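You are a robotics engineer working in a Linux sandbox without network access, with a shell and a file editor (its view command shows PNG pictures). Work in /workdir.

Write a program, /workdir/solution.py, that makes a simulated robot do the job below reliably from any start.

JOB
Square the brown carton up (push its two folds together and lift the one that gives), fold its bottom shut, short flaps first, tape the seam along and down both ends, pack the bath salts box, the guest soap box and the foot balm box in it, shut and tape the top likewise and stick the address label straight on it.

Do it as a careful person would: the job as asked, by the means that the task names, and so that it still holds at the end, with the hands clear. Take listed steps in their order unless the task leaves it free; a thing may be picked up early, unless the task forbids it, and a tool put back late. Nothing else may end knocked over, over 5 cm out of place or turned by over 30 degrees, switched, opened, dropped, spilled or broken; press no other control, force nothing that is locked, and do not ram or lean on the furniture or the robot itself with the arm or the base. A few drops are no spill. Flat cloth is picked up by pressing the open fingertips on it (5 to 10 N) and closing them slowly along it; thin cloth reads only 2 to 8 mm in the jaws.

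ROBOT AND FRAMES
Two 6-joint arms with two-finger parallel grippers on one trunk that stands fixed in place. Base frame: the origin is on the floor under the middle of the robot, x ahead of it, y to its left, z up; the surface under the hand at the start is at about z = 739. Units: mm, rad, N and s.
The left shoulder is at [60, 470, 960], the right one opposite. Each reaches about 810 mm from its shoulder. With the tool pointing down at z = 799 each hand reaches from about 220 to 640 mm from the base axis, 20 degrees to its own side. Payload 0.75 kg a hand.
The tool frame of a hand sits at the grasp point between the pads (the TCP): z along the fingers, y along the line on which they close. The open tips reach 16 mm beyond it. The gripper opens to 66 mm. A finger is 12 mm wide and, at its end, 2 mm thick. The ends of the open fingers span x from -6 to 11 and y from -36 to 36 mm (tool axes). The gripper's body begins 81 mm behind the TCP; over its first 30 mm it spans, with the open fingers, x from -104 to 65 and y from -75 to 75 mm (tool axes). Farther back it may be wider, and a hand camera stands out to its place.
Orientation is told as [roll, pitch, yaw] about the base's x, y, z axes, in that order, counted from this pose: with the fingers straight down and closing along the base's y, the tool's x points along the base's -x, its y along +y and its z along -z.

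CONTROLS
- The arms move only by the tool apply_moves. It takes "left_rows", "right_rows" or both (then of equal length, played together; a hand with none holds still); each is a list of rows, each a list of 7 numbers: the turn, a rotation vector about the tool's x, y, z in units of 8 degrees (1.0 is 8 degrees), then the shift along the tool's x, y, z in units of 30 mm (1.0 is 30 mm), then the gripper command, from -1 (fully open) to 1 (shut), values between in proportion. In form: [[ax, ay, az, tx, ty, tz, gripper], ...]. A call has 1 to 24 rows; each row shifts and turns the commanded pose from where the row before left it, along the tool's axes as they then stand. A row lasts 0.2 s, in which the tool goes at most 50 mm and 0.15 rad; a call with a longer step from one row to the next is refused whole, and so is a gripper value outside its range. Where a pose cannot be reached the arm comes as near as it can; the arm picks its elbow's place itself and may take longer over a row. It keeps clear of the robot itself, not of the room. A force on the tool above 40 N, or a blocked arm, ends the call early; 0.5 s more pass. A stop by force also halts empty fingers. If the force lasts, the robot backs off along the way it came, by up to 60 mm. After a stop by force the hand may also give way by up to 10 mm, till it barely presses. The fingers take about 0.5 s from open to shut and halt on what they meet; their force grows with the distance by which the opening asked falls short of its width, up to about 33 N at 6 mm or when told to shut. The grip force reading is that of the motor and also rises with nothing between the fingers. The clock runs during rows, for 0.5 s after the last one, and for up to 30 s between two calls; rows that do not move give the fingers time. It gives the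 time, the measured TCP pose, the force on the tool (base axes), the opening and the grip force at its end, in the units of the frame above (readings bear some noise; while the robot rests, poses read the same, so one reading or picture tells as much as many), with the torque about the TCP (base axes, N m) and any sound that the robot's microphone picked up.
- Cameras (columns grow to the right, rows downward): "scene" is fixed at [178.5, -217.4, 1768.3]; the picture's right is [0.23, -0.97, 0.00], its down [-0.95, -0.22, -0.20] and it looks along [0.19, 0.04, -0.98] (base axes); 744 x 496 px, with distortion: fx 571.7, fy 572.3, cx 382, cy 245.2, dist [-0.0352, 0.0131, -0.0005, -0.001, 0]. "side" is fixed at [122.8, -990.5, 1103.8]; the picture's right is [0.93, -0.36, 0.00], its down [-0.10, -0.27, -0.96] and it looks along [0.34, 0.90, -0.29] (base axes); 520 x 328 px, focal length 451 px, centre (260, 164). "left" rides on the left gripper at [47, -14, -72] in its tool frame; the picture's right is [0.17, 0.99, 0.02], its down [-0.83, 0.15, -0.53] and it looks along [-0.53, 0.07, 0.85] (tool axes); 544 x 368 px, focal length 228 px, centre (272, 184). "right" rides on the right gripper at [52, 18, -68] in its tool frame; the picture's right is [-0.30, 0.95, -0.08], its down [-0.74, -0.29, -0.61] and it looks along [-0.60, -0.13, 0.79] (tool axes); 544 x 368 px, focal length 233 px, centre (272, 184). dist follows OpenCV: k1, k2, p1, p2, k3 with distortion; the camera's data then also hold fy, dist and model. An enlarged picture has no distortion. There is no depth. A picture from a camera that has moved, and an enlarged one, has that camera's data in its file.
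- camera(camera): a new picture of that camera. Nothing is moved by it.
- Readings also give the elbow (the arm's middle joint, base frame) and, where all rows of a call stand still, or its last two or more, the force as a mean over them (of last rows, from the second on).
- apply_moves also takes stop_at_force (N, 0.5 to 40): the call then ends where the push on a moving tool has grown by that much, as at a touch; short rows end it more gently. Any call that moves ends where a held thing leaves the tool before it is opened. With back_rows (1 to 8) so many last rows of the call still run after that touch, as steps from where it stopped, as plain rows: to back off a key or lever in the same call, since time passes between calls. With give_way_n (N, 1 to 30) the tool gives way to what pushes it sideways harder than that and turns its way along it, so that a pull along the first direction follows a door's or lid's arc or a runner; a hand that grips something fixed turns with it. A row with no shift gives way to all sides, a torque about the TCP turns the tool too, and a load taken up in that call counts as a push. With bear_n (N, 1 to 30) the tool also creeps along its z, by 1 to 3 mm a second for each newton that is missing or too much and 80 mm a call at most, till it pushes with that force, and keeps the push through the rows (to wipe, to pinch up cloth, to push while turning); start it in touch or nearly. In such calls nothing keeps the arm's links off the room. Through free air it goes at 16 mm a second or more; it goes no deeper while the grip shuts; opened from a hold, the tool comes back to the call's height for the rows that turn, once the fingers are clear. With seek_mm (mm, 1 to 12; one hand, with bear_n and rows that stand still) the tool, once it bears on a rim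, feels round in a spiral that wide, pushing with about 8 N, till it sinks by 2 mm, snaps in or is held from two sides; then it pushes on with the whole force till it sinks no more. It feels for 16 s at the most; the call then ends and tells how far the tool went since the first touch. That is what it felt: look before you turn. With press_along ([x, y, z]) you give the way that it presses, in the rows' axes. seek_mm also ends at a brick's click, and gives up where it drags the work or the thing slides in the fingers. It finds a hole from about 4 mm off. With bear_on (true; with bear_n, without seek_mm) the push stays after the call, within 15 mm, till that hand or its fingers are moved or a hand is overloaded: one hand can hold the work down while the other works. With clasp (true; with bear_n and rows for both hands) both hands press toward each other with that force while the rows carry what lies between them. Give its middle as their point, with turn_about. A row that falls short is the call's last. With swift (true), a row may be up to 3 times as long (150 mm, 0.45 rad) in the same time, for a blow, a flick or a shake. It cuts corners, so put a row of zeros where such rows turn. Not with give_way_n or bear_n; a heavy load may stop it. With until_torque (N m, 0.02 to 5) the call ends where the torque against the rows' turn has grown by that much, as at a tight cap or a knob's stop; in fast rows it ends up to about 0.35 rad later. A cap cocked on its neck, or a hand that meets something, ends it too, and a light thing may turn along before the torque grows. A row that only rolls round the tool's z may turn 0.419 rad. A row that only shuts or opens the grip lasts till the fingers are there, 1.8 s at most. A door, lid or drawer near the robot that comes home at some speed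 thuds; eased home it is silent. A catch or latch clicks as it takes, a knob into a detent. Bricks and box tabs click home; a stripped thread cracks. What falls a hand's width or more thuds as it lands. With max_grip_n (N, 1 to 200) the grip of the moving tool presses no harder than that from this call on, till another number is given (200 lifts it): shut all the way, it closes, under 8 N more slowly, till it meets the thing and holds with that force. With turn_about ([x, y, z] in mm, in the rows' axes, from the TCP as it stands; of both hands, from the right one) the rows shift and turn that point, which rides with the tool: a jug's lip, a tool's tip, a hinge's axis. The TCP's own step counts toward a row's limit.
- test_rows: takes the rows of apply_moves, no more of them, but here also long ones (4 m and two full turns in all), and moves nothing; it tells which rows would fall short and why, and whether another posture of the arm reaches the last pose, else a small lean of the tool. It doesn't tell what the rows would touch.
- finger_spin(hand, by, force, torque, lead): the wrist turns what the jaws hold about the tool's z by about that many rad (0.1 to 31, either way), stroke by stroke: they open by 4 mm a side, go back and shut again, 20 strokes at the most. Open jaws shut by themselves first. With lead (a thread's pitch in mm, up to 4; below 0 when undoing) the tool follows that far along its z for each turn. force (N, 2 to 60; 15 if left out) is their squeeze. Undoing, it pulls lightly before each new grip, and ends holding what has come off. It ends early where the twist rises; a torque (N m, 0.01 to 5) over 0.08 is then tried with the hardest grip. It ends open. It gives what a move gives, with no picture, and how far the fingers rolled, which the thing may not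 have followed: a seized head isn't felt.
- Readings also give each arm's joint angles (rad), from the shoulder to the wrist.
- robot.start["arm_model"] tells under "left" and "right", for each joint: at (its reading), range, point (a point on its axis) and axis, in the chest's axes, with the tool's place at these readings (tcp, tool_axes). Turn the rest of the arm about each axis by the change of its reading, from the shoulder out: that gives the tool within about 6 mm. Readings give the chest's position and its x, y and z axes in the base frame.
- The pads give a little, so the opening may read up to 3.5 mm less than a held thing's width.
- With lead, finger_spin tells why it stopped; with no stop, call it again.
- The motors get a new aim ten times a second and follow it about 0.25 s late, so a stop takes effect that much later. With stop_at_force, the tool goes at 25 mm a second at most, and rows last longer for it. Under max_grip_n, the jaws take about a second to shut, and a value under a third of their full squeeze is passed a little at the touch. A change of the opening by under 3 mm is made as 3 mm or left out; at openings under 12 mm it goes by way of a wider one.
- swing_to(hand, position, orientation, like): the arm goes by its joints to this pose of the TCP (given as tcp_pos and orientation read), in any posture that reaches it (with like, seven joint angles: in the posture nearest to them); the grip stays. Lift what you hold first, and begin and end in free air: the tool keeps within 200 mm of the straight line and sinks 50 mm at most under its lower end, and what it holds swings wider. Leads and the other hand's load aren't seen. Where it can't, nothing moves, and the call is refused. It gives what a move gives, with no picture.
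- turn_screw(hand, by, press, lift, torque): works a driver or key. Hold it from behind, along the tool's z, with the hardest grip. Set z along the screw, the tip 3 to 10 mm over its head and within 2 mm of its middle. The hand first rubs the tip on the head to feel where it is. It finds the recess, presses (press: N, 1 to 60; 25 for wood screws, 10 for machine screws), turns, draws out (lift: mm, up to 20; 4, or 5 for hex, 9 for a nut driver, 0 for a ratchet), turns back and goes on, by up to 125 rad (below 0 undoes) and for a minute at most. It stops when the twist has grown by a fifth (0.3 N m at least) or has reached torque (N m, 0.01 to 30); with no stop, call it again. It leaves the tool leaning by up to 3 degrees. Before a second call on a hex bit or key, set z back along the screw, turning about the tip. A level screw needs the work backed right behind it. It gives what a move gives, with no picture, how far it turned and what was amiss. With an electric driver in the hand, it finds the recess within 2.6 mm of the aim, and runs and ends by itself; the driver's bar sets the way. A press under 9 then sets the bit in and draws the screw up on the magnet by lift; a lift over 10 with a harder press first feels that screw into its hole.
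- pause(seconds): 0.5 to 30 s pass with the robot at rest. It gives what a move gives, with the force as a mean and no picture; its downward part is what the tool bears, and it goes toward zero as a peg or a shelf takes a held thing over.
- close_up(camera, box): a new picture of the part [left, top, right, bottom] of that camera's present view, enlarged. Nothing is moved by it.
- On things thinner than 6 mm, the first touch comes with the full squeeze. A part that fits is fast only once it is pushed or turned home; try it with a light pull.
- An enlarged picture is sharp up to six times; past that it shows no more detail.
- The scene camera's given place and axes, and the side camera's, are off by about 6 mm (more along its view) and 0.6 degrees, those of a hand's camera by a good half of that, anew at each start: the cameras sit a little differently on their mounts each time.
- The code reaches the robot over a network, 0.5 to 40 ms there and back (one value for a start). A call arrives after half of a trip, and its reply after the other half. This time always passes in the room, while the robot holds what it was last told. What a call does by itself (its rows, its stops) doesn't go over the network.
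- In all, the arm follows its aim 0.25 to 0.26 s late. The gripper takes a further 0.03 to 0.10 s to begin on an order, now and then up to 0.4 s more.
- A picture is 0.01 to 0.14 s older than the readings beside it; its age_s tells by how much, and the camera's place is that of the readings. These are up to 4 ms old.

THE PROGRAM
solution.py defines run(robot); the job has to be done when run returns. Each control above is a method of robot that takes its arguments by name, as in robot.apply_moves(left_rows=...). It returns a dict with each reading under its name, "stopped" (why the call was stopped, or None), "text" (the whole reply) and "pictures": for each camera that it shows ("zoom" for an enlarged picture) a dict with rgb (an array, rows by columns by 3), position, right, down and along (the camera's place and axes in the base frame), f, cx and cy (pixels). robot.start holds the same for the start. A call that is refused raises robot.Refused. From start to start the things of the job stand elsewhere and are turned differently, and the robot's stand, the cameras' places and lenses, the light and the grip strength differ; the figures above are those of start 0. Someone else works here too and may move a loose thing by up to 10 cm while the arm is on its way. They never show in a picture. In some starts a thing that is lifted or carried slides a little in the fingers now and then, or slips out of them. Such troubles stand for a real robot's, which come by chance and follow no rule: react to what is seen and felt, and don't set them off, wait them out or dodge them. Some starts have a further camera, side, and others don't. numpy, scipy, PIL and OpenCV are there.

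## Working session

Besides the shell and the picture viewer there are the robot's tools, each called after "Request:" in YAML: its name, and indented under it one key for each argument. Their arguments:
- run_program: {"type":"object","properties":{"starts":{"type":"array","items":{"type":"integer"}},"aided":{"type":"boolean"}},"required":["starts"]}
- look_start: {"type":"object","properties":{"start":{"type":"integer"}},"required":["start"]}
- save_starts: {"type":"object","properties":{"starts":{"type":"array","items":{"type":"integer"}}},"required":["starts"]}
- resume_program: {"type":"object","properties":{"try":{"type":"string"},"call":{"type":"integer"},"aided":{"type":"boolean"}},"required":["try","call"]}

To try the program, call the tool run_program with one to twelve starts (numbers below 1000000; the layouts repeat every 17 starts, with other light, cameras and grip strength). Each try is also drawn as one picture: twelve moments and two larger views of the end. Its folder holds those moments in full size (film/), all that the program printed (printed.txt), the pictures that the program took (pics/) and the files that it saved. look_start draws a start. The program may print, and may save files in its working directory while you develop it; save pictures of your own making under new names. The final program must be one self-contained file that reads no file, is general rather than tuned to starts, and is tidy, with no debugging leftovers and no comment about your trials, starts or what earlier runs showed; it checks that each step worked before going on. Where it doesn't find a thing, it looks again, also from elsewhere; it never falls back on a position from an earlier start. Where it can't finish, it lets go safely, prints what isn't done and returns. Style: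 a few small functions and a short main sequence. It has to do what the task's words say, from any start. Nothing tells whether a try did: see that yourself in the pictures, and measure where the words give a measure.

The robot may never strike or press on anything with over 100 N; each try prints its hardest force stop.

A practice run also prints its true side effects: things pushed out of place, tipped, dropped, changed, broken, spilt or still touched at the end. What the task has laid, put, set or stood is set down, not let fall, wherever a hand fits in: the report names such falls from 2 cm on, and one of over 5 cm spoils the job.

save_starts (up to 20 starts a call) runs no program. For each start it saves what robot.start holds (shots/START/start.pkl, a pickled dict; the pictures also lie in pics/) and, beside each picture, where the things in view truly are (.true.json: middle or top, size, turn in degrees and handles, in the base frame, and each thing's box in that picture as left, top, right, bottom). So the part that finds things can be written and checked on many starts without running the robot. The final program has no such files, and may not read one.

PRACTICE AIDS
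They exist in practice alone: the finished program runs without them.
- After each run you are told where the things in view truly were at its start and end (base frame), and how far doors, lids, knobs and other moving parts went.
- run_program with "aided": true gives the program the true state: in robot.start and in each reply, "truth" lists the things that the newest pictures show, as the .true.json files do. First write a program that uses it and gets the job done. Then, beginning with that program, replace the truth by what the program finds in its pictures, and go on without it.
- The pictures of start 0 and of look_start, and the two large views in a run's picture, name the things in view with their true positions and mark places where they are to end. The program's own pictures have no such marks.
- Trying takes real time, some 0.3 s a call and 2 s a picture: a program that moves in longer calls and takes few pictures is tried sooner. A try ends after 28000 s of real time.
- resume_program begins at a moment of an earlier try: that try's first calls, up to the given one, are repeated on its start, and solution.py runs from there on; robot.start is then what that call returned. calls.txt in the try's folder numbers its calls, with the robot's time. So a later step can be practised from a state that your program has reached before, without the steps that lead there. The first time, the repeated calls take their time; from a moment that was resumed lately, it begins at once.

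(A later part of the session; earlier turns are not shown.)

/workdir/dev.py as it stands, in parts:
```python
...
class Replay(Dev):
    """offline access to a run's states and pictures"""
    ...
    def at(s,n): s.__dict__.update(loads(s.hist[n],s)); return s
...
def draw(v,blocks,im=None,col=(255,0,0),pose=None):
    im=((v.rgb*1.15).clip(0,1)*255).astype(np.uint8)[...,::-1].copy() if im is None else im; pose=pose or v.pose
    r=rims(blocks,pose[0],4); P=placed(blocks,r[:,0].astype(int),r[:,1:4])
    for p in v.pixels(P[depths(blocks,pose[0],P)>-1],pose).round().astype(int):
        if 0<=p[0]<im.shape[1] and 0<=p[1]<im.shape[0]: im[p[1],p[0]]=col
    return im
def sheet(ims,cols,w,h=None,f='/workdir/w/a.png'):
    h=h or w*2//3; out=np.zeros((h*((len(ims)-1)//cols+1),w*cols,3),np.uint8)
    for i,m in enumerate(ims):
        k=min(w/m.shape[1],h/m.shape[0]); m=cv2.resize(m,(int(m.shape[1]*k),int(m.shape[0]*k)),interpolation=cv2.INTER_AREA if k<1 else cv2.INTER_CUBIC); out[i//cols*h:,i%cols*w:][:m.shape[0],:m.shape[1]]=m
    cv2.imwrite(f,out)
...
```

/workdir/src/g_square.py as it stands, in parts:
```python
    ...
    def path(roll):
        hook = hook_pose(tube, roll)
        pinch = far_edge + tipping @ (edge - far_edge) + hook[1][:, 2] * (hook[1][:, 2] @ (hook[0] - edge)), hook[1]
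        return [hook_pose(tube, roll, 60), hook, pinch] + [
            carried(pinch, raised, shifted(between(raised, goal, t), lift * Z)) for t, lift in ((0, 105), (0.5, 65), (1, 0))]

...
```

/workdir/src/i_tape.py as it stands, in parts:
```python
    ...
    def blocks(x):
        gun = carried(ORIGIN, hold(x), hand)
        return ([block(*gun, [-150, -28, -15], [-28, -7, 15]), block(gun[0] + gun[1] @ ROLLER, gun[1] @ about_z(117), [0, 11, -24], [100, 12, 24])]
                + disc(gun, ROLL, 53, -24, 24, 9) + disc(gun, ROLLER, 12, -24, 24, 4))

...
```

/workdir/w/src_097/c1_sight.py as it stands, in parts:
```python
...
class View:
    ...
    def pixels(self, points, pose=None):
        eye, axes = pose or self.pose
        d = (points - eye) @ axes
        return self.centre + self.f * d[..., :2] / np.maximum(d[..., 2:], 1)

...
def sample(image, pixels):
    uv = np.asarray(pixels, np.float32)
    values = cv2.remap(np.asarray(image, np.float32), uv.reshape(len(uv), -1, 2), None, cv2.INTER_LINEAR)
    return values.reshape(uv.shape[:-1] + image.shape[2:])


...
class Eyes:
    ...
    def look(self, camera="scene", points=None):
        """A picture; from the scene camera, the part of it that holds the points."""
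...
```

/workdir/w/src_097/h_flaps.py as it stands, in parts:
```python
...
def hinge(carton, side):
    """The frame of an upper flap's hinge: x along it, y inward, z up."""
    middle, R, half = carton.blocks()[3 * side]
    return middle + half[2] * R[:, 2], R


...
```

```bash
cd /workdir && cat src/c1_sight.py src/e_cell.py src/m_main.py src/j_flip.py
```

```text
# ---------------------------------------------------------------- pictures

TABLE = 738


class View:
    """A picture with its pinhole camera, its colours balanced on the green of the table."""

    def __init__(self, picture, gain=None):
        rgb, self.f = picture["rgb"], picture["f"]
        self.centre = np.array([picture["cx"], picture["cy"]]) - 0.5
        axes = np.column_stack([picture[k] for k in ("right", "down", "along")])
        self.pose = np.array(picture["position"], float), Rotation.from_matrix(axes).as_matrix()
        if "dist" in picture:
            K = np.array([[self.f, 0, self.centre[0]], [0, self.f, self.centre[1]], [0, 0, 1]])
            rgb = cv2.undistort(rgb, K * [1, picture["fy"] / self.f, 1], np.array(picture["dist"]), None, K)
        rgb = cv2.GaussianBlur(rgb.astype(np.float32), (0, 0), 0.8) / 255
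        self.gain = self.balance(rgb) if gain is None else gain
        self.rgb = (rgb * self.gain).astype(np.float32)
        self.hue, self.vivid, self.bright = cv2.split(cv2.cvtColor(self.rgb, cv2.COLOR_RGB2HSV))

    def pixels(self, points, pose=None):
        eye, axes = pose or self.pose
        d = (points - eye) @ axes
        return self.centre + self.f * d[..., :2] / np.maximum(d[..., 2:], 1)

    def points(self, pixels, height):
        """Where the rays through pixels meet a level plane."""
        d = (np.asarray(pixels) - self.centre) / self.f @ self.pose[1].T[:2] + self.pose[1][:, 2]
        return self.pose[0] + d * (height - self.pose[0][2]) / d[..., 2:]

    def mask(self, colour):
        hue, spread, least, most, bright = colour
        return ((np.abs(wrap(self.hue - hue)) <= spread) & (self.vivid >= least) & (self.vivid <= most)
                & (self.bright > bright))

    def balance(self, rgb):
        """The gains that give the table, the greenest large area before the robot, its usual colour."""
        ground = self.points(np.indices(rgb.shape[1::-1]).T, TABLE)
        rgb = rgb[(np.abs(ground[..., :2] - [480, -70]) < [160, 500]).all(-1)]
        rgb = rgb[rgb[:, 1] > 0.45 * np.percentile(rgb[:, 1], 85)]
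        redness = rgb[:, 0] / rgb[:, 1]
        return np.array([0.41, 0.5, 0.46]) / np.median(rgb[np.abs(redness - np.percentile(redness, 12)) < 0.07], axis=0)


def sample(image, pixels):
    uv = np.asarray(pixels, np.float32)
    values = cv2.remap(np.asarray(image, np.float32), uv.reshape(len(uv), -1, 2), None, cv2.INTER_LINEAR)
    return values.reshape(uv.shape[:-1] + image.shape[2:])


def depths(blocks, eye, points):
    """How far beyond each point its ray from the eye first meets a block."""
    if not blocks:
        return np.full(len(points), np.inf)
    c, R, h = (np.array(v) for v in zip(*blocks))
    start, way = np.einsum("bi,bij->bj", eye - c, R), np.einsum("pi,bij->pbj", points - eye, R) + 1e-9
    near, far = ((s * np.sign(way) * h - start) / way for s in (-1, 1))
    t = np.where((near.max(-1) < far.min(-1)) & (near.max(-1) > 0), near.max(-1), np.inf).min(-1)
    return (t - 1) * np.linalg.norm(points - eye, axis=1)


def rims(blocks, eye, step):
    """Points along the blocks' outlines: the block's number, then place, tangent and outward way in its axes."""
    rows = []
    for b, (c, R, h) in enumerate(blocks):
        e = R.T @ (eye - c)
        for i, j, k in (0, 1, 2), (1, 2, 0), (2, 0, 1):
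            n = int(2 * h[i] / step)
            for sj, sk in (1, 1), (1, -1), (-1, 1), (-1, -1):
                if (sj * e[j] > h[j]) != (sk * e[k] > h[k]):
                    along, out = np.eye(3)[i], sj * np.eye(3)[j] + sk * np.eye(3)[k]
                    rows += [np.r_[b, h * (out + along * ((2 * m + 1) / n - 1)), along, out] for m in range(n)]
    return np.array(rows)


def placed(blocks, number, local):
    c, R = (np.array(v)[number] for v in list(zip(*blocks))[:2])
    return c + np.einsum("pij,pj->pi", R, local)


def edges(view, pose, blocks, inside, reach, inner, step):
    """Seek a thing's edges across its expected outline, up to reach mm off it."""
    rim, eye = rims(blocks, pose[0], step), pose[0]
    number, local = rim[:, 0].astype(int), rim[:, 1:4]
    points = placed(blocks, number, local)
    out = np.cross(placed(blocks, number, local + rim[:, 4:7]) - points, points - eye)
    out *= (np.sign((out * (placed(blocks, number, local + rim[:, 7:]) - points)).sum(1)) / np.linalg.norm(out, axis=1))[:, None]
    behind = np.minimum(*(depths(blocks, eye, points + d * out) for d in (2, 7)))
    at = view.pixels(points, pose)
    keep = ((behind > (12 if inner else 1e6)) & (depths(view.hiding, eye, points) > 0)
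            & (at > 3).all(1) & (at < np.array(view.hue.shape[::-1]) - 4).all(1) & ((points - eye) @ pose[1][:, 2] > 30))
    if keep.sum() < 3:
        return None
    at, across, free = at[keep], view.pixels((points + out)[keep], pose) - at[keep], np.isinf(behind[keep])
    scale = np.linalg.norm(across, axis=1)
    across /= scale[:, None]
    half = int(reach * np.median(scale)) + 7
    line = at[:, None] + np.arange(-half, half + 1)[:, None] * across[:, None]
    tone = sum(np.log(sample(view.rgb, line + d * across[:, None, ::-1] * [1, -1]) + 0.05) for d in (-1.5, 0, 1.5)) / 3
    own, lit = sample(inside, line), sample(view.bright, line) > 0.02
    change = np.linalg.norm(np.exp(tone[:, 2:]) - np.exp(tone[:, :-2]), axis=2)
    before, here, after = change[:, 2:-4], change[:, 3:-3], change[:, 4:-2]
    good = ((here > before) & (here >= after) & (here > 0.015) & (own[:, :-8] + own[:, 1:-7] > 0.9) & lit[:, 8:]
            & ((own[:, 8:] + own[:, 7:-1] < 1.1) | ~free[:, None]))
    offset = np.arange(4 - half, half - 3) + 0.5 * (before - after) / np.minimum(before - 2 * here + after, -1e-9)
    best = np.argsort(-here * good, axis=1)[:, :3]
    found = np.take_along_axis(np.where(good, offset, 1e3), best, axis=1) + (at * across).sum(1)[:, None]
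    return number[keep], local[keep], across / scale[:, None], found / scale[:, None]


def misses(view, pose, blocks, match):
    """How many mm each point of an outline lies off the nearest edge that was seen for it."""
    number, local, across, found = match
    off = (view.pixels(placed(blocks, number, local), pose) * across).sum(1)[:, None] - found
    return np.take_along_axis(off, np.abs(off).argmin(1)[:, None], axis=1)[:, 0]


def softened(miss, scale):
    """A miss that counts ever less, the less likely it is to be the right edge."""
    return miss / np.hypot(miss, scale)


def fit(scenery, guess, doubt, reaches, inner=False, step=6, also=lambda x: []):
    """Adjust a model's numbers till its outline lies on the edges seen.

    scenery(numbers) lists (view, camera pose, blocks, mask of the thing's colour). Gives the numbers
    and, for each view, the share of the outline that was found."""
    x = guess = np.array(guess, float)
    for reach in reaches:
        matches = [edges(*sight, reach, inner, step) for sight in scenery(x)]

        def errors(y):
            return [np.zeros(0) if m is None else misses(*sight[:3], m) for sight, m in zip(scenery(y), matches)]

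        def costs(y):
            return np.r_[softened(np.concatenate(errors(y)), reach / 2), (y - guess) / doubt, also(y)]

        x = optimize.least_squares(costs, x, x_scale=doubt, ftol=1e-5, max_nfev=30).x
    return x, np.array([(np.abs(e) < 2).sum() / max(len(e), 20) for e in errors(x)])


class Eyes:
    """Takes pictures and knows how far the cameras sit off their given places."""

    def __init__(self, arms):
        self.arms, self.whole = arms, None
        self.gain, self.mount = {}, {camera: np.zeros(6) for camera in HANDS + ("scene",)}

    def look(self, camera="scene", points=None):
        """A picture; from the scene camera, the part of it that holds the points."""
        arms = self.arms
        if points is None:
            picture = arms.call("camera", camera=camera)["pictures"][camera]
        else:
            at, size = self.whole.pixels(points), np.array(self.whole.hue.shape[::-1])
            low = np.clip(at.min(0), 0, size - 60)
            box = np.r_[low, np.clip(at.max(0), low + 60, size)]
            picture = arms.call("close_up", camera=camera, box=[int(v) for v in box])["pictures"]["zoom"]
        view = View(picture, self.gain.get(camera))
        view.camera, view.given, self.gain[camera] = camera, view.pose, view.gain
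        if camera in HANDS:
            view.joints, view.tool = arms.joints(camera) - arms.offsets[camera], arms.reading(camera)
        view.hiding = [b for h in HANDS for b in hand_blocks(h, arms.pose(h), arms.width(h))[:8 if h == camera else None]]
        view.pose = corrected(view, self.mount[camera], arms.offsets.get(camera))
        if camera == "scene" and points is None:
            self.whole = view
        return view

    def around(self, point, radius):
        return self.look("scene", point + radius * np.array([heading(a) for a in range(0, 360, 30)]))


def corrected(view, mount, offsets):
    eye, axes = view.given
    pose = eye + axes @ mount[:3], axes @ turn(mount[3:], 1)
    return nudged(view.camera, pose, view.joints, offsets) if view.camera in HANDS else pose


# ---------------------------------------------------------------- the robot at its table

LOOKOUTS = ("left", 400), ("left", 150), ("right", -200), ("right", -470), ("right", -700)


def best(options, margins, enough, what):
    """The first option whose margins (mm or degrees) are all enough, else the one with the widest."""
    widest, choice = -np.inf, None
    for option in options:
        least = np.inf
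        for margin in margins(option):
            least = min(least, margin)
            if least <= widest:
                break
        if least > widest:
            widest, choice = least, option
        if widest >= enough:
            break
    if widest < -5:
        raise Failed(f"there is no room to {what}")
    return choice


class Cell(Arms):
    """The arms, their eyes and what has been seen."""

    def __init__(self, robot):
        super().__init__(robot)
        self.eyes, self.table, self.edges = Eyes(self), TABLE, None
        self.flat = self.carton = self.gun = self.gun_home = self.gun_hold = self.label = self.workplace = None
        self.solids = {"trunk": TRUNK}

    def obstacles(self, *but):
        return [b for name, blocks in self.solids.items() if name not in but for b in blocks]

    def on_table(self, point):
        return min(inward @ point - distance for inward, distance in self.edges)

    def margins(self, hand, path, obstacles, width=66):
        """The room that a hand has on a path: in its joints, to the obstacles and over the table."""
        yield best_posture(hand, path)[1] + 5
        for pose in path:
            blocks = hand_blocks(hand, pose, width)
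            yield min(gap(blocks, obstacles), min(c[2] - np.abs(R[2]) @ h for c, R, h in blocks[8:]) - self.table + 5)

    def park(self, *hands):
        if goals := {h: PARK[h] for h in hands or HANDS if norm(self.aim[h][0] - PARK[h][0]) > 1}:
            self.reach(**goals)

    def seek(self, what, finder, near, radius):
        """Look for a thing; failing that, again with the free arms out of the way, then with their cameras."""
        found, free = finder(self.eyes.around(near, radius)), [hand for hand in HANDS if not self.push[hand].any()]
        if found is None and free:
            self.park(*free)
            found = finder(self.eyes.around(near, radius + 120))
        for hand, y in sorted(LOOKOUTS, key=lambda lookout: abs(lookout[1] - near[1])):
            if found is None and hand in free:
                self.reach(**{hand: tips_at([np.clip(near[0] - 130, 300, 420), y, 1040], DOWN)})
                found = finder(self.eyes.look(hand))
                self.park(hand)
        if found is None:
            raise Failed(f"the {what} is not to be seen")
        return found

    def see_box(self, name):
        self.solids[name] = [self.seek(name + " box", lambda v: find_box(v, name, self.table), self.solids[name][0][0], 200)]
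        return self.solids[name][0]

    def see_gun(self, near, radius):
        self.gun = self.seek("tape gun", lambda v: find_gun(v, self.table), near, radius)
        self.solids["gun"] = gun_blocks(self.gun)

    def see_label(self, near, radius):
        self.label = self.seek("address label", lambda v: find_label(v, self.table + 75), near, radius)
        self.solids["feeder"] = [block(*self.label, [-33, -60, -75], [85, 60, 0]), label_block(self.label)]


def survey(cell):
    """Calibrate arms and cameras on the flat carton, then find everything else."""
    cameras = {h: (R.T @ (eye - p), R.T @ axes) for h in HANDS
               for (p, R), (eye, axes) in [(cell.pose(h), View(cell.robot.start["pictures"][h], 1).pose)]}
    cell.park()
    whole = cell.eyes.look()
    flat = cell.seek("flat carton", lambda v: find_flat(v, TABLE), np.array([450, -230, TABLE]), 380)
    middle = lying(*flat[:2], TABLE, flat[2]).middle
    views = [cell.eyes.around(middle, 250)]
    for hand in HANDS:
        for q in viewpoints(hand, cameras[hand], middle, cell.joints(hand)):
            cell.reach(**{hand: forward(hand, q)}, height=980)
            views.append(cell.eyes.look(hand))
        cell.park(hand)
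    cell.flat, cell.table = calibrate(cell, cell.eyes, views, flat)
    whole.pose = corrected(whole, cell.eyes.mount["scene"], None)
    cell.edges, cell.solids["leaflet"] = find_table(whole, cell.table), find_leaflet(whole, cell.table)
    cell.see_gun(np.array([520, -520, cell.table]), 360)
    cell.gun_home = cell.gun
    cell.see_label(np.array([560, 120, cell.table]), 300)
    for name in BOXES:
        cell.solids[name] = [cell.seek(name + " box", lambda v: find_box(v, name, cell.table), np.array([450, 130, cell.table]), 320)]


# ---------------------------------------------------------------- the job

def clasp_margins(carton, obstacles):
    for angle in 0, 180:
        for hand, pose in zip(HANDS, clasp_poses(carton.at(0, 0, -PIVOT if carton.flaps[4] else PIVOT), carton.yaw, angle, 9)):
            yield min(gap(hand_blocks(hand, pose, 0), obstacles), 3 * best_posture(hand, [pose])[1] + 3)


def find_workplace(cell, upright):
    """Where the carton has to stand, bottom up or upright, for both hands to reach all that they do at it."""
    fixed, hold = cell.obstacles(*BOXES, *["gun"] * (not upright)), gun_grasp(ORIGIN, DROOP)

    def margins(place):
        carton = standing(cell, *place, 90, (0,) * 4 + (90 * upright,) * 4)
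        yield cell.on_table(carton.at(-110, -75, 0)) / 2 + 25 + 15 * upright
        yield cell.on_table(carton.at(110, -75, 0))
        yield gap(carton.blocks(), cell.obstacles(*BOXES)) - 25
        yield -138 - place[1] if upright else 595 - stretch("right", tips_at(carton.at(-25, 77, 110), DOWN))
        carton = carton._replace(middle=carton.at(0, 15, 0))  # folding the long flaps shifts it back
        yield 595 - stretch("left", steady_pose(carton))
        for step in (END + 4, 22, -44), (-END, 44, 61), (-END, 0, 58):
            pose = carried(hold, ORIGIN, gun_at(carton, *step))
            yield 566 - stretch("right", pose)
            yield gap(hand_blocks("right", pose), cell.obstacles("gun", *BOXES)) - 10
        yield from clasp_margins(carton, fixed)

    wanted = (405, -165, -52) if upright else (395, -175, -49)
    places = sorted(itertools.product(range(365, 461, 10), range(-235, -119, 10), range(-62, -41, 2)),
                    key=lambda place: norm(np.subtract(place, wanted) * [1, 1, 4]))
    return best(places, margins, 12, "stand the carton")


def seal(cell):
    """Fold the upper flaps shut, the short ones first, and tape the seam."""
    fold_short_flaps(cell)
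    for _ in range(3):
        fold_long_flaps(cell)
        cell.park("right")
        tape_seam(cell)
        if is_taped(cell):
            return
    raise Failed("the tape does not cover the seam and both ends")


def let_go(cell):
    """Set down what the hands hold and take them out of the way."""
    with contextlib.suppress(Failed, cell.robot.Refused):
        cell.push["left"] = 0 * Z
        if not cell.solids.get("gun", True):
            put_gun(cell, cell.gun)
        cell.push["right"] = 0 * Z
        for hand in HANDS:
            if cell.grip[hand] > 0.9 and cell.width(hand) > 1:
                cell.shift(**{hand: (cell.table + 10 - cell.tips(hand)[2]) * Z}, stop_at_force=12)
        cell.jaws(left=66, right=66)
        cell.park()


def run(robot):
    cell = Cell(robot)
    steps = [(survey, "finding the things"), (square_up, "squaring the carton up"), (seal, "shutting and taping the bottom"),
             (turn_over, "turning the carton over"), (pack, "packing the boxes"), (seal, "shutting and taping the top"),
             (stick_label, "sticking the label on")]
    try:
        while steps:
            steps[0][0](cell)
            cell.park()
            del steps[0]
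    except (Failed, robot.Refused) as reason:
        let_go(cell)
        print(f"Stopped because {reason}. Not done: {', '.join(what for _, what in steps)}.")


# ---------------------------------------------------------------- turning the carton over

PIVOT, CLASP = -30, 6


def clasp_poses(middle, yaw, angle=0, off=0):
    """Shut fingertips nearly square on both end walls. They roll with the carton, the left ones less, as its weight helps."""
    reach = (LONG / 2 + CARD + 1 + off) * heading(yaw)
    return (tips_at(middle - reach, leaning(heading(yaw - 12), 84, np.interp(angle, [0, 50, 140, 180], [-70, -20, -20, 20]))),
            tips_at(middle + reach, leaning(heading(yaw + 169), 82, 170 - angle)))


def carry(cell, steps):
    """Clasp the carton at the first of some places (middle, yaw, roll), take it through the others and let go."""
    left, right = zip(*(clasp_poses(*step) for step in steps))
    cell.arrive(*clasp_poses(*steps[0], 9))
    cell.move(left[0], right[0], speed=40)
    cell.push = {"left": CLASP * heading(steps[0][1]), "right": -CLASP * heading(steps[0][1])}
    cell.trace = lambda i: [(np.array(T[1:4]) @ (cell.tips("left") - T[0]), np.array(T[1:4]) @ (cell.tips("right") - T[0]), bearing(T[1]), 57 * T[1][2], "roll", bearing([T[3][2], -T[3] @ heading(steps[0][1] + 90)])) for T in [tcarton(cell)]][0]  # DEV
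    cell.move(list(left), list(right), speed=80)
    cell.push = {h: 0 * Z for h in HANDS}
    cell.move(left[-1], right[-1], rest=1)
    cell.move(*clasp_poses(*steps[-1], 9), speed=60)


def turn_over(cell):
    """Carry the carton to the workplace by its upper half, take it again lower down and roll it over."""
    cell.workplace = find_workplace(cell, upright=True)
    clear_boxes(cell, working_room(cell))
    cell.park()
    old, yaw = see_standing(cell), cell.workplace[2]
    moved, new = standing(cell, *cell.workplace), standing(cell, *cell.workplace, 90, (0,) * 4 + (90,) * 4)
    across = [(carton.at(0, 0, height), carton.yaw, 0) for carton, height in ((old, 25), (old, 40), (moved, 40), (moved, 23))]
    over = ([(moved.at(0, 0, PIVOT), yaw, 0)] + [(moved.at(0, 0, PIVOT + 55), yaw, angle) for angle in np.linspace(0, 180, 7)]
            + [(new.at(0, 0, -PIVOT), yaw, 180)])
    begin, end = (old.at(0, 0, 120), old.yaw, 0, 18), (new.at(0, 0, 190), yaw, 180, 24)
    cell.reach(*map(list, zip(*(clasp_poses(*step) for step in [begin] + across + over))), left_width=0, right_width=0)
    carry(cell, across)
    carry(cell, over)
    cell.move(*clasp_poses(*end))
    cell.carton = new
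```

```bash
cd /workdir && cat src/i_tape.py src/k_pack.py
```

```text
# ---------------------------------------------------------------- taping

ORIGIN = np.zeros(3), np.eye(3)
HANDLE, NOSE, DROOP = np.array([-46, -18, -3]), np.array([154, -51, -29]), 42
END, TOP = LONG / 2 + CARD + 12, HALF_HEIGHT[0] + CARD + 12


def gun_grasp(gun, tilt, twist=0):
    return gun[0] + gun[1] @ HANDLE, gun[1] @ leaning(heading(twist), tilt, 180)


def gun_lift(gun, tilt, twist):
    """The hand's path from above the handle on; the gun turns in a light grip while its nose rests on the table."""
    grasp = gun_grasp(gun, tilt, twist)
    path = [shifted(grasp, -70 * grasp[1][:, 2]), grasp]
    for t, lift in (0.5, 0), (1, 0), (1, 90):
        lean = tilt + t * (min(tilt, 6) - tilt)
        place = gun[0] + gun[1] @ (NOSE + about_y(t * (DROOP - lean)) @ (HANDLE - NOSE)) + lift * Z
        beyond = max(0, norm((place - SHOULDER["right"])[:2]) - 560)
        path.append((place - t * beyond * outward("right", place), gun_grasp(gun, lean, twist)[1]))
    return path


def plan_lift(cell, gun):
    def margins(path):
        yield from cell.margins("right", path, cell.obstacles("gun", "trunk"))
        yield gap(hand_blocks("right", path[1]), TRUNK) - 18

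    return best((gun_lift(gun, tilt, twist) for tilt in (0, 10, 20, 28, 36, -12, -24) for twist in (0, 7, -7, 14, -14)),
                margins, 8, "grasp the tape gun")


def pick_gun(cell):
    at_home = cell.gun is cell.gun_home
    for again in range(6):
        before, path = cell.gun, plan_lift(cell, cell.gun)
        cell.reach(right=path, right_width=66, height=1000)
        if (seen := refind_gun(cell.eyes.look("right"), cell.gun)) or again % 2:
            cell.say("gun", seen and (before[1].T @ (seen[0] - before[0]), rotvec(seen[1] @ before[1].T)[2]), refind_gun.dbg[1] * 100)  # DEV
            path = [carried(pose, before, seen or before) for pose in path]
            cell.arrive(right=path[1], speed=80)
            cell.jaws(right=0, force=12, rest=5)
            if cell.move(right=path[2:4], speed=80) and cell.jaws(right=0) and cell.move(right=path[4]) and 18 < cell.width("right") < 26:
                cell.gun_hold, cell.solids["gun"], cell.push["right"] = shifted(gun_grasp(ORIGIN, DROOP), [-10, 0, -4]), [], 4.3 * Z
                return
            at_home = False
            cell.jaws(right=66)
            cell.move(right=path[4])
        cell.park("right")
        cell.see_gun(cell.gun[0], 260)
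        cell.gun_home = cell.gun if at_home else cell.gun_home
    raise Failed("the tape gun could not be picked up")


def put_gun(cell, place):
    """Lay the gun down, nose first."""
    slid = place[1] @ (cell.gun_hold[0] - HANDLE) * [0.7, 0.7, 0]
    path = [shifted(pose, slid) for pose in plan_lift(cell, place)[::-1]]
    cell.reach(right=path, height=min(1080, cell.aim["right"][0][2] + 60))
    cell.arrive(right=shifted(path[1], 10 * Z), within=4)
    cell.push["right"] = 0 * Z
    cell.move(right=path[1:4], speed=60)
    cell.jaws(right=66)
    cell.move(right=path[4])
    cell.gun, cell.solids["gun"] = place, gun_blocks(place)


def clear_gun(cell, needed):
    """Lay the gun aside for the time being, if it lies where room is needed."""
    def margins(place):
        yield gap(gun_blocks(place), needed) - 10
        yield gap(gun_blocks(place), cell.obstacles("gun")) - 10
        yield norm((place[0] + place[1] @ HANDLE - SHOULDER["right"])[:2]) - 250
        yield 620 - norm((place[0] + place[1] @ HANDLE - SHOULDER["right"])[:2])

    if gap(cell.solids["gun"], needed) < 5:
        shifts = sorted(itertools.product(range(-60, 61, 20), range(0, -221, -20), [0]), key=norm)
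        place = best((shifted(cell.gun_home, by) for by in shifts), margins, 15, "lay the tape gun aside")
        pick_gun(cell)
        put_gun(cell, place)


def gun_at(carton, along, height, lean, aside=0):
    """The upright gun with its roller at a place by the seam; the lean is positive with the handle ahead."""
    R = about_z(carton.yaw) @ about_y(-lean) @ np.column_stack([-Z, X, -Y])
    return carton.at(along, aside, height) - R @ ROLLER, R


def holding(cell, gun):
    """The pose of the right hand that brings the gun in it into a pose."""
    return carried(cell.gun_hold, ORIGIN, gun)


def see_held_gun(cell):
    """Measure how the gun sits in the fingers."""
    hand, before = cell.pose("right"), cell.gun_hold

    def hold(x):
        return before[0] + x[:3], turn(x[3:], 1) @ before[1]

    def blocks(x):
        gun = carried(ORIGIN, hold(x), hand)
        return ([block(*gun, [-150, -28, -15], [-28, -7, 15]), block(gun[0] + gun[1] @ ROLLER, gun[1] @ about_z(117), [0, 11, -24], [100, 12, 24])]
                + disc(gun, ROLL, 53, -24, 24, 9) + disc(gun, ROLLER, 12, -24, 24, 4))

    view = cell.eyes.look("scene", np.r_[corners(blocks(np.zeros(6))) + [40, 40, 0], corners(blocks(np.zeros(6))) - [40, 40, 0]])
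    mask = view.mask(AMBER) | view.mask(RED)
    x, seen = max((fit(lambda x: [(view, view.pose, blocks(x), mask)], [0, 0, 0, 0, droop, 0], [5, 1.5, 4, 1, 8, 1], (20, 8, 4))
                   for droop in (0, -8, 8)), key=lambda result: result[1][0])
    cell.gun_hold = hold(x)
    cell.dbg = view, blocks(x), mask  # DEV
    cell.say("hold", cell.gun_hold[0], rotvec(cell.gun_hold[1] @ leaning(X, 0, 180).T), seen * 100)  # DEV
    return seen[0] > 0.5


def roller_path(cell, steps):
    return [holding(cell, gun_at(cell.carton, *step)) for step in steps]


READY = [(END + 22, TOP, -25), (END + 22, 30, -36)]
UP_AND_OVER = [(END - 22, 54, -46), (END - 14, TOP + 4, -46), (END - 15, TOP + 18, -38), (94, TOP + 10, -20), (92, TOP - 15, -12), (40, TOP - 15, 0)]
ALONG = [(-20, TOP - 15, 12), (-70, TOP - 15, 22)]
OVER = [(-108, TOP - 15, 40), (-END + 2, TOP - 12, 56), (-END + 4, 40, 61)]
BACK_ABOVE = [(-END - 25, 14, 40), (-END - 25, TOP + 40, 30), (0, TOP + 50, 0), (90, TOP + 55, -8)]


def steady_pose(carton):
    """The left hand on the far flap, beside the gun's way."""
    return tips_at(carton.at(0, 52, HALF_HEIGHT[0] + CARD), leaning(heading(carton.yaw - 42), 64))


def roll(cell, steps, speed=50):
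    """Run the roller through places by the seam. Tells what was heard."""
    cell.sounds.clear()
    cell.trace = lambda i: [(np.array(steps[i]), cell.carton.axes.T @ (T[0] + T[1] @ ROLLER - cell.carton.middle), cell.carton.axes.T @ rotvec(T[1] @ gun_at(cell.carton, *steps[i])[1].T), "M", 10 * cell.carton.axes[:, 1] @ cell.now["right_moment"]) for T in [tgun(cell)]][0]  # DEV
    cell.move(right=roller_path(cell, steps), speed=speed)
    return cell.sounds


def stick(cell, end, height, lean, overlaps):
    """Press the roller on an end wall, ever harder, till the tape is heard to take."""
    for overlap in overlaps:
        if "rip" in roll(cell, [(end * (END - overlap), height, lean)]):
            return end * (END - overlap - 4 - 2 * end)
    raise Failed("the tape would not stick")


def feel_top(cell):
    """Correct the height of the gun in the fingers while its roller stands on the carton."""
    gun = carried(ORIGIN, cell.gun_hold, cell.pose("right"))
    error = (gun[0] + gun[1] @ ROLLER - cell.carton.at(0, 0, TOP))[2]
    cell.say("felt", error)  # DEV
    cell.gun_hold = shifted(cell.gun_hold, error * gun[1][2])


def tape_seam(cell):
    """Lay a strip up the right end, along the seam and down the left end, where the blade cuts it."""
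    pick_gun(cell)
    cell.reach(right=roller_path(cell, READY + UP_AND_OVER + ALONG + OVER), height=1080)
    steady = steady_pose(see_standing(cell))
    steady = shifted(steady, max(0, stretch("left", steady) - 588) * (cell.carton.axes @ [-1, 0.3, 0]))
    away = shifted(steady, 40 * Z + 130 * heading(cell.carton.yaw + 135))
    see_held_gun(cell)
    roll(cell, [(END + 4, 22, -43)])
    along = stick(cell, 1, 24, -44, range(22, 40, 4))
    roll(cell, [(along, 24, -44), (along, 46, -44)] + UP_AND_OVER)
    cell.bear("left", 0)
    cell.grip["left"] = 1
    cell.move([shifted(cell.aim["left"], 40 * Z), away])
    see_held_gun(cell)
    feel_top(cell)
    roll(cell, ALONG)
    cell.move([shifted(steady, h * Z) for h in (30, -2)], speed=100)
    cell.bear("left", 11)
    roll(cell, OVER)
    along = stick(cell, -1, 44, 61, range(30, 48, 4))
    roll(cell, [(along, 44, 61), (along, 10, 58), (along, 14, 55)])
    cut = any("snap" in roll(cell, [(along, 14, lean)]) for lean in (46, 40, 34))
    roll(cell, BACK_ABOVE[:2])
    cell.bear("left", 0)
    cell.move([shifted(steady, 30 * Z), away])
    cell.park("left")
    roll(cell, BACK_ABOVE[1:], 150)
    put_gun(cell, cell.gun_home if cell.carton.flaps[4] else cell.gun)


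def tape_shows(view, carton, places):
    """For places (along, height) on the tape's way, whether their colour differs from that of the card beside them."""
    rgb = sample(view.rgb, view.pixels(np.array([[carton.at(x, y, z) for y in (-11, -6, 6, 11, -48, -40, 40, 48)] for x, z in places])))
    tint = (rgb[..., 2] + 0.01) / (rgb[..., 0] + 0.01)
    tape_shows.dbg = 100 * (np.median(tint[:, :4], axis=1) - np.median(tint[:, 4:], axis=1))  # DEV
    return np.abs(np.median(tint[:, :4], axis=1) - np.median(tint[:, 4:], axis=1)) > 0.08


def is_taped(cell):
    """Look whether the tape runs along the seam and down both ends."""
    cell.park()
    carton = see_standing(cell)
    shown = [tape_shows(cell.eyes.around(carton.middle, 170), carton, [(x, TOP - 14) for x in range(-100, 101, 10)]).mean()]
    cell.say("tape", tape_shows.dbg.round())  # DEV
    cell.reach(tips_at(carton.at(-200, 0, 70), leaning(heading(carton.yaw - 15), 30)),
               tips_at(carton.at(175, 0, 70), leaning(-carton.axes[:, 0], 35, 180)), left_width=66, right_width=66, height=1000)
    for hand, end in ("left", -1), ("right", 1):
        shown.append(tape_shows(cell.eyes.look(hand), carton, [(end * (END - 12), z) for z in range(36, 17, -3)]).mean())
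        cell.say("tape", tape_shows.dbg.round())  # DEV
    cell.park()
    cell.say("shown", shown)  # DEV
    return True  # DEV
    return min(shown) > 0.8


# ---------------------------------------------------------------- packing

# For each box: its place along and across the carton, the height of what it comes to stand on,
# and how far ahead of its middle and how deep it is gripped. The ends stay free for the short flaps.
STOWAGE = {"bath salts": (-20, 11, 7, 22, 20), "guest soap": (41, 25, 7, 10, 12), "foot balm": (-12, 24, 44, 10, 15)}
PACKING_TILT = 25


def packing_grasp(name, box):
    middle, R, half = box
    return tips_at(middle + R @ [STOWAGE[name][3], 0, half[2] - STOWAGE[name][4]], leaning(R[:, 0], PACKING_TILT))


def turned_away(box):
    """The same box with its x pointing away from the right shoulder."""
    return box[0], box[1] @ about_z(180 * (box[1][:, 0] @ outward("right", box[0]) < 0)), box[2]


def packing_margins(cell, name, box):
    grasp = packing_grasp(name, turned_away(box))
    yield 580 - stretch("right", shifted(grasp, 110 * Z))
    yield from cell.margins("right", [shifted(grasp, 110 * Z), grasp], cell.obstacles(name))


def stowing_path(carton, name, half):
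    """The right hand's way down between the flaps with a box, leaning toward the middle."""
    along, across, floor = STOWAGE[name][:3]
    grasp, axes = packing_grasp(name, (*ORIGIN, half)), carton.axes @ about_y(-along / 5) @ about_z(90)
    return [carried(grasp, ORIGIN, (carton.at(along, y, z + half[2] - HALF_HEIGHT[0] - CARD / 2), axes))
            for y, z in ((0, 205), (across / 2, 160), (across, 115), (across, floor + 11))]


def pack_box(cell, name):
    """Put a box in with the right hand; the left one first brings it within its reach."""
    spots = [(x, y, bearing(outward("right", np.array([x, y, 0]))) + askew + end) for askew in (0, 15, -15)
             for x, y in sorted(itertools.product(range(260, 520, 20), range(-40, 180, 20)), key=lambda s: np.hypot(s[0] - 345, s[1] - 90))
             for end in (0, 180)]
    for enough in 5, 0, -5:
        if min(packing_margins(cell, name, cell.solids[name][0])) > enough:
            break
        move_box(cell, name, spots, [], lambda spot: packing_margins(cell, name, spot))
        cell.park("left")
        cell.see_box(name)
    box, _ = pick_box(cell, "right", name, lambda box: [packing_grasp(name, turned_away(box))] * 2)
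    path = stowing_path(cell.carton, name, box[2])
    cell.reach(right=path, height=990)
    cell.settle(right=path[0])
    cell.trace = lambda i: [cell.carton.axes.T @ (p - cell.carton.middle) + 52.4 * Z for p in (cell.tips("right"), np.array(cell.truth[name + " box"]["centre"]))] + [cell.truth[name + " box"].get("tilt"), cell.truth[name + " box"]["n"], cell.now["right_force"]]  # DEV
    cell.move(right=[cell.leading("right", pose) for pose in path[1:]], speed=70)
    cell.jaws(right=min(cell.width("right") + 9, 66))
    cell.move(right=path[::-1], speed=100)
    cell.park("right")


def pack(cell):
    for name in STOWAGE:
        cell.solids["carton"] = see_standing(cell).blocks()
        pack_box(cell, name)
    cell.solids["carton"] = []
```

```bash
cd /workdir && cat src/f_boxes.py src/l_label.py; cat w/v.py lg.sh all.sh sub.py
```

```text
# ---------------------------------------------------------------- moving the boxes

BOX_GRIP = 8


def box_grasp(box, tilt, roll, side):
    """Fingers across a box, leaning along it by tilt. If they also lean sideways, they draw it out till they are upright."""
    middle, R, half = box
    tips, axes = middle + (half[2] - 20) * Z, leaning(R[:, 0], tilt, roll)
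    return [tips_at(tips, turn(R[:, 0], side) @ axes), tips_at(tips - 60 * sin(side) * R[:, 1], axes)]


def carried(pose, old, new):
    """Where a pose gets to that rides along with a thing."""
    R = new[1] @ old[1].T
    return new[0] + R @ (pose[0] - old[0]), R @ pose[1]


def grasps(box):
    return [box_grasp(box, tilt, roll, side) for side in (0, 10, -10, 18, -18) for tilt in (0, 15, -15, 30, -30) for roll in (0, 180)]


def pick_box(cell, hand, name, plan):
    """Lift a box. plan(box) gives the hand's path, from the grasp and the pose to lift from on; the box as last seen and that path are returned."""
    for again in range(6):
        before, box = cell.solids[name][0], cell.see_box(name)
        grasp = plan(box)[0]
        cell.reach(**{hand: [shifted(grasp, 70 * Z), grasp], hand + "_width": 66}, height=980)
        box = refind_box(cell.eyes.look(hand), name, box, cell.table) or (again and norm(box[0] - before[0]) < 2 and box)
        if box:
            path = plan(box)
            if norm(rotvec(path[0][1].T @ grasp[1])) > 20:
                cell.reach(**{hand: [shifted(path[0], 70 * Z), path[0]]}, height=900)
            cell.arrive(**{hand: shifted(path[0], 32 * Z)})
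            cell.arrive(**{hand: path[0]}, speed=80)
            cell.jaws(force=BOX_GRIP, rest=5, **{hand: 0})
            cell.move(**{hand: [shifted(cell.leading(hand, path[1]), h * Z) for h in (0, 0, 0, 110)]})
            if cell.width(hand) > 1.5 * box[2][1]:
                cell.solids[name] = []
                return box, path
            cell.jaws(**{hand: 66})
        cell.park(hand)
    raise Failed(f"the {name} box could not be picked up")


def lower_box(cell, hand, pose):
    """Set a held box down where the hand has this pose, and let go."""
    cell.arrive(**{hand: shifted(pose, 14 * Z)}, within=3)
    for _ in range(3):
        height = cell.pose(hand)[0][2]
        cell.shift(**{hand: -min(height - pose[0][2] + 5, 16) * Z}, speed=40)
        if cell.pose(hand)[0][2] < pose[0][2] + 1 or height - cell.pose(hand)[0][2] < 1:
            break
    cell.jaws(**{hand: 66})


def move_box(cell, name, spots, keep_clear, also=lambda spot: ()):
    """Carry a box with the left hand to the best of some places (x, y, yaw)."""
    others, chosen = cell.obstacles(name), {}

    def plan(box):
        def place_margins(spot):
            yield min(map(cell.on_table, corners([spot])))
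            yield gap([spot], others + keep_clear) - 15
            yield from also(spot)
            yield from cell.margins("left", [shifted(carried(grasp[1], drawn, spot), h * Z) for h in (110, 0)], others)

        grasp = best(grasps(box), lambda g: cell.margins("left", [shifted(g[0], 70 * Z), g[0], shifted(g[1], 110 * Z)], others), 7, f"grasp the {name} box")
        drawn = shifted(box, tips_of(grasp[1]) - tips_of(grasp[0]))
        chosen["spot"] = best(((np.array([x, y, box[0][2]]), about_z(yaw), box[2]) for x, y, yaw in spots),
                              place_margins, 12, f"put the {name} box")
        return grasp + [carried(grasp[1], drawn, chosen["spot"])]

    cell.park("right")
    place = pick_box(cell, "left", name, plan)[1][2]
    cell.reach([shifted(place, 110 * Z), place], height=900)
    lower_box(cell, "left", place)
    cell.shift(90 * Z)
    cell.solids[name] = [chosen["spot"]]


def clear_boxes(cell, needed):
    """Set aside the boxes that stand where room is needed."""
    spots = sorted(itertools.product(range(260, 600, 20), range(120, 460, 20), range(0, 360, 45)),
                   key=lambda s: np.hypot(s[0] - 380, s[1] - 250))
    for name in sorted(BOXES, key=lambda name: -cell.solids[name][0][0][1]):
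        for _ in range(3):
            if gap(cell.solids[name], needed) < 15:
                move_box(cell, name, spots, needed)


# ---------------------------------------------------------------- the label

def label_grasp(label, askew, roll, back, up, dip):
    """One finger over and one under the label's free end, which bends up with them."""
    R = label[1] @ about_y(dip)
    return tips_at(label[0] + label[1] @ [-19 - back, 0, up] - 24 * R[:, 0], R @ leaning(heading(askew), 90, roll))


def label_spot(carton):
    return carton.at(0, 24, HALF_HEIGHT[0] + CARD / 2), carton.axes


def label_paths(label, spot, askew, roll, dip):
    """The left hand's ways to draw the label off the feeder and to lay it down, far end first."""
    low = -24 * sin(dip)
    return ([label_grasp(label, askew, roll, *step, dip) for step in ((28, 60), (28, low), (1, low), (0, 0), (25, 25), (45, 110))],
            [label_grasp(spot, askew, roll, *step) for step in ((0, 110, 0), (-15, 65, 24), (-5, 25, 26), (0, 2, 28), (38, 20, 28), (60, 70, 28))])


def plan_label(cell):
    def margins(paths):
        for path in paths:
            yield 592 - max(stretch("left", pose) for pose in path)
            yield from cell.margins("left", path, cell.obstacles("feeder"), 36)
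        yield gap(hand_blocks("left", paths[0][1], 36), TRUNK) - 10

    return best((label_paths(cell.label, label_spot(cell.carton), askew, roll, dip)
                 for dip in (20, 30) for askew in (-30, -38, -20, -46) for roll in (90, -90)), margins, 10, "handle the label")


def dab_pose(carton, *place):
    middle, axes = label_spot(carton)
    return tips_at(middle + axes @ place, axes @ leaning(heading(110), 24))


def draw_forward(cell, distance):
    """Slide the shut carton toward the right shoulder under the fingertips."""
    path = [tips_at(cell.carton.at(0, -40 - y, HALF_HEIGHT[0] + z), cell.carton.axes @ leaning(Y, 0))
            for y, z in ((0, 50), (0, 0), (distance, 0), (distance, 50))]
    cell.reach(right=path, right_width=0, height=950)
    cell.move(right=path[1], speed=60)
    cell.bear("right", 7)
    cell.move(right=path[2], speed=50)
    cell.bear("right", 0)
    cell.move(right=path[3])
    cell.park()
    cell.carton = cell.carton._replace(middle=cell.carton.at(0, -distance, 0))


def take_label(cell):
    """Draw the label off the feeder and hold it over the carton. Gives the way down, for how it sits in the fingers."""
    for _ in range(8):
        cell.park()
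        cell.see_label(cell.label[0], 200)
        carton = see_standing(cell)
        take, lay = plan_label(cell)
        room = gap(hand_blocks("left", take[1], 36), carton.blocks())
        if room < 8:
            draw_forward(cell, 25 - room)
            continue
        cell.reach(take, left_width=36, height=980)
        seen = find_label(cell.eyes.around(cell.label[0], 120), cell.label[0][2])
        if seen is not None and norm(seen[0] - cell.label[0]) < 4:
            cell.arrive(take[1])
            cell.track(take[2], speed=50)
            cell.grip["left"] = 1
            cell.move(take[3], speed=15, rest=4)
            cell.move(take[4:], speed=60)
            cell.reach(lay, height=980)
            cell.settle(lay[0])
            middle, axes = shifted(label_spot(carton), 103 * Z)
            seen = find_label(cell.eyes.around(middle, 110), middle[2])
            cell.say("label", seen and (axes.T @ (seen[0] - middle), rotvec(axes.T @ seen[1])[2]))  # DEV
            if seen is not None:
                return [carried(carried(lay[0], seen, (middle, axes)), lay[0], pose) for pose in lay]
    raise Failed("the label could not be taken")


def stick_label(cell):
    """Lay the label along the seam, hold it down while the fingers draw back from its glue, and press it on all over."""
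    lay = take_label(cell)
    cell.arrive(lay[:2], speed=80)
    cell.track(lay[2:4], speed=50)
    hold = [dab_pose(cell.carton, 25, 0, z) for z in (60, 0)]
    dabs = [dab_pose(cell.carton, x, y, z) for x in (0, 40, -40) for y in (0, -24, 24) for z in (25, -5, -5, -5, 25)]
    cell.reach(right=hold + dabs, right_width=0, height=950)
    cell.move(right=hold, speed=60)
    cell.bear("right", 6)
    cell.grip["left"] = 0.5
    cell.shift(7 * Z, rest=3)
    cell.move(lay[4:], speed=50)
    cell.park("left")
    cell.bear("right", 0)
    cell.move(right=hold[:1] + dabs, speed=70)
    cell.park()
    middle, axes = label_spot(see_standing(cell))
    seen = cell.seek("address label", lambda view: find_label(view, middle[2]), middle, 150)
    cell.say("label lies", axes.T @ (seen[0] - middle), rotvec(axes.T @ seen[1])[2])  # DEV
    if norm(seen[0] - middle) > 40 or norm(rotvec(axes.T @ seen[1])) > 8:
        raise Failed("the label does not lie straight on the carton")
"""usage: v.py rundir n1 n2 ... : show saved pictures (no args: list)"""
import sys; sys.path[:0]=['/workdir']
from dev import *
r=Replay(sys.argv[1]); ns=[int(a) for a in sys.argv[2:]]
if not ns: print(r.pics); sys.exit()
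ims=[]
for n in ns:
    n=r.pics[n] if n<0 else n
    im=pickle.load(open(f'{r.d}/p{n:04d}.pkl','rb'))['rgb'][...,::-1].copy(); cv2.putText(im,str(n),(5,25),0,0.9,(0,0,255),2); ims.append(im)
W=int(os.environ.get('W',440)); sheet(ims,min(len(ims),int(os.environ.get('C',3))),W,int(W*max(i.shape[0]/i.shape[1] for i in ims)))
#!/bin/bash
# lg.sh rundir from to : compact log between call numbers
awk -v a=${2:-0} -v b=${3:-99999} '{if(match($0,/^\[[0-9]+\]/))n=substr($0,2,RLENGTH-2)+0; if(n>=a&&n<=b)print}' /workdir/runs/$1/log.txt | grep -E "${G:-.}" | grep -vE '^ +[~^]+$' | sed "s/ bw=[0-9]*//; s/ rw=[0-9]*//g; s/\([0-9]\)\.[0-9]\?/\1/g; s/  */ /g; s/, / /g; s/\[ /[/g; s/ \]/]/g; s/STOP \['heard: \(.*\)'\]/\1/; s/ | *$//" | cut -c1-${W:-170}
#!/bin/bash
# logs of the last run number (TAIL lines each)
cd /workdir; r=${1:-$(ls runs | tail -1 | cut -c1-3)}; for d in $(ls -dv runs/${r}_*); do echo "## $d"; grep -E "${G:-.}" $d/log.txt | sed 's/ bw=[0-9]*//; s/ rw=[0-9]*//g; s/\.0\b//g; s/  */ /g; s/, / /g' | cut -c1-${W:-200} | tail -${TAIL:-8}; done
def sub(f,a,b):
    f='/workdir/src/'+f+'.py' if '.' not in f else f
    s=open(f).read(); assert s.count(a)==1,(f,a[:60],s.count(a)); open(f,'w').write(s.replace(a,b))
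def fun(f,name,new):
    """replace a top-level function (or method if name starts with spaces)"""
    import re
    f='/workdir/src/'+f+'.py'; s=open(f).read(); ind=name[:len(name)-len(name.lstrip())]
    m=re.search(r'^%sdef %s\(.*?(?=^ {0,%d}\S|\Z)'%(ind,name.strip(),len(ind)),s,re.S|re.M); assert m,name
    m2=re.compile(r'^ {0,%d}\S'%len(ind),re.M).search(s,s.index('\n',m.start())); end=m2.start() if m2 else len(s)
    tail=s[m.start():end]; tail=tail[len(tail.rstrip('\n')):]
    open(f,'w').write(s[:m.start()]+(new.strip('\n')+tail if new else '')+s[end:])
```

```bash
cd /workdir && export OMP_NUM_THREADS=1 && python3 w/v.py 101_start25 && ./lg.sh 101_start25 115 200 && C=3 W=460 python3 w/v.py 101_start25 125 136 154 164 173 197
```

```text
[68, 95, 116, 125, 136, 145, 154, 164, 173, 184, 197]
[115] squared
[116] seen 1 [408 -170 -49 90 0 0 0 0] [76] [426 -166 835] | [354 -218 866 -49 90]
[125] seen 1 [416 -168 -47 87 0 0 0 65] [86] [420 -165 866] btf=2 lbf=23 | [362 -216 866 -47 90]
[136] seen 1 [415 -169 -47 87 0 22 0 65] [75] [419 -166 866] btf=2 lbf=23 rbf=23
[142] [0 48 17] [2 34 -0] btf=3 lbf=75 rbf=24 | [332 -183 866 -52 90]
[145] seen 1 [398 -150 -51 88 0 23 0 42] [78] [401 -147 866] lbf=43 rbf=24 | [340 -194 866 -51 90]
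[151] [-0 36 -22] [-0 45 -10] lbf=129 rbf=107
[154] seen 1 [396 -150 -50 87 0 14 0 60] [79] [399 -146 866] lbf=76 rbf=62 | [338 -193 866 -51 90]
[161] 20 [0 5 -29] lbf=150 rbf=62 | [339 -191 866 -50 90]
[164] seen 1 [397 -147 -50 87 0 15 0 89] [83] [400 -144 866] rbf=62
[170] [-0 36 -22] [0 44 -10] lbf=129 rbf=107
[173] seen 1 [397 -148 -50 87 0 64 0 51] [81] [400 -144 866] rbf=64
[181] STOP ['stopped in row 1 (right hand): the held thing left the tool; the commanded pose is now the measured one']
[181] 19 [2 6 -29] lbf=152 rbf=64
[184] seen 1 [396 -147 -48 87 0 63 0 56] [85] [400 -143 866] rbf=64
[194] STOP ['stopped in row 1 (right hand): the held thing left the tool; the commanded pose is now the measured one']
[194] 21 [-2 3 -29] rbf=150 | [342 -199 866 -49 90]
[197] seen 1 [398 -154 -48 87 0 94 0 48] [84] [402 -150 866] rbf=95
[197] Traceback (most recent call last):
 File "/workdir/dev.py" line 78 in run
 try: body(b)
 File "solution.py" line 5 in body
 square_up(b); b.park(); b.say('squared'); b.tracing=0; fold_short_flaps(b); b.tracing=1; fold_long_flaps(b)
 File "/workdir/src/h_flaps.py" line 192 in fold_short_flaps
 raise Failed("the short flaps would not stay down")
dev.Failed: the short flaps would not stay down
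[197] END t 389 real 289
```

View /workdir/w/a.png

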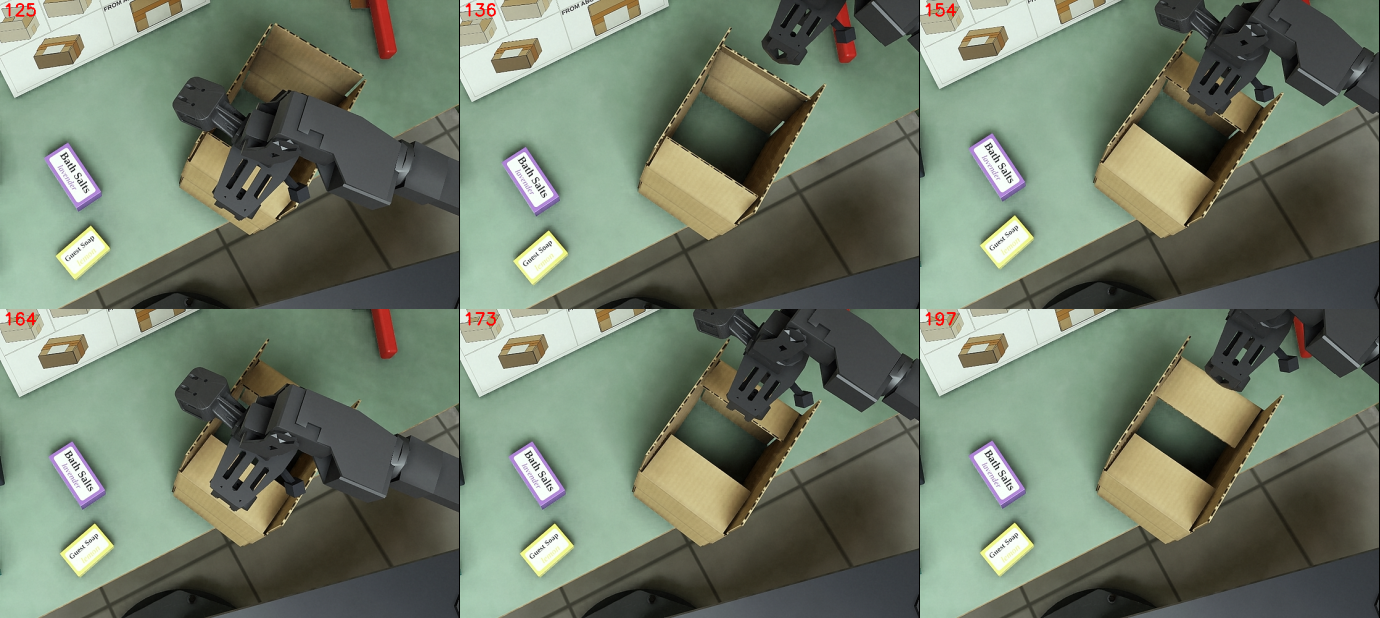

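```bash
cd /workdir && export OMP_NUM_THREADS=1 && cat > w/f1.py <<'E'
import sys; sys.path[:0]=['/workdir']
from dev import *
r=Replay('101_start25'); ims=[]
def getview(r,n):
    r.at(n-1); E=r.eyes; r.n=n; E.arms=r
    return E.look('scene')
for n,fl in ((197,(0,95,0,92)),(136,(0,23,0,23))):
    c=r.at(n).carton; v=getview(r,n)
    c=c._replace(flaps=fl+c.flaps[4:])
    im=draw(v,c.blocks()); u=v.pixels(c.middle).astype(int); ims.append(im[max(0,u[1]-210):u[1]+190,u[0]-200:u[0]+200])
    for side in (LEFT,RIGHT):
        origin,R=hinge(c,side); angles=np.arange(-10,101,5); along=np.arange(-60,61,2)
        edge = origin + along[:, None] * R[:, 0] + FLAP * (sin(angles)[:, None] * R[:, 1] + cos(angles)[:, None] * Z)[:, None]
        tone = np.log(sample(v.bright, v.pixels(edge)) + 0.08)
        print(n,side,(100*np.percentile(np.abs(tone[:, 2:] - tone[:, :-2]), 50, axis=1)).round().astype(int))
sheet(ims,2,640,640)
E
python3 w/f1.py
```

```text
197 3 [1 1 1 1 1 1 1 1 1 1 2 2 3 5 4 4 4 4 4 5 4 2 1]
197 1 [2 1 1 1 1 1 1 2 2 1 2 2 1 1 1 1 1 1 1 1 1 9 4]
136 3 [1 1 1 1 1 1 1 5 4 5 4 4 5 5 5 5 5 5 5 5 4 4 4]
136 1 [1 2 2 2 1 1 1 2 2 2 3 3 3 3 4 3 4 4 3 4 5 5 4]
```

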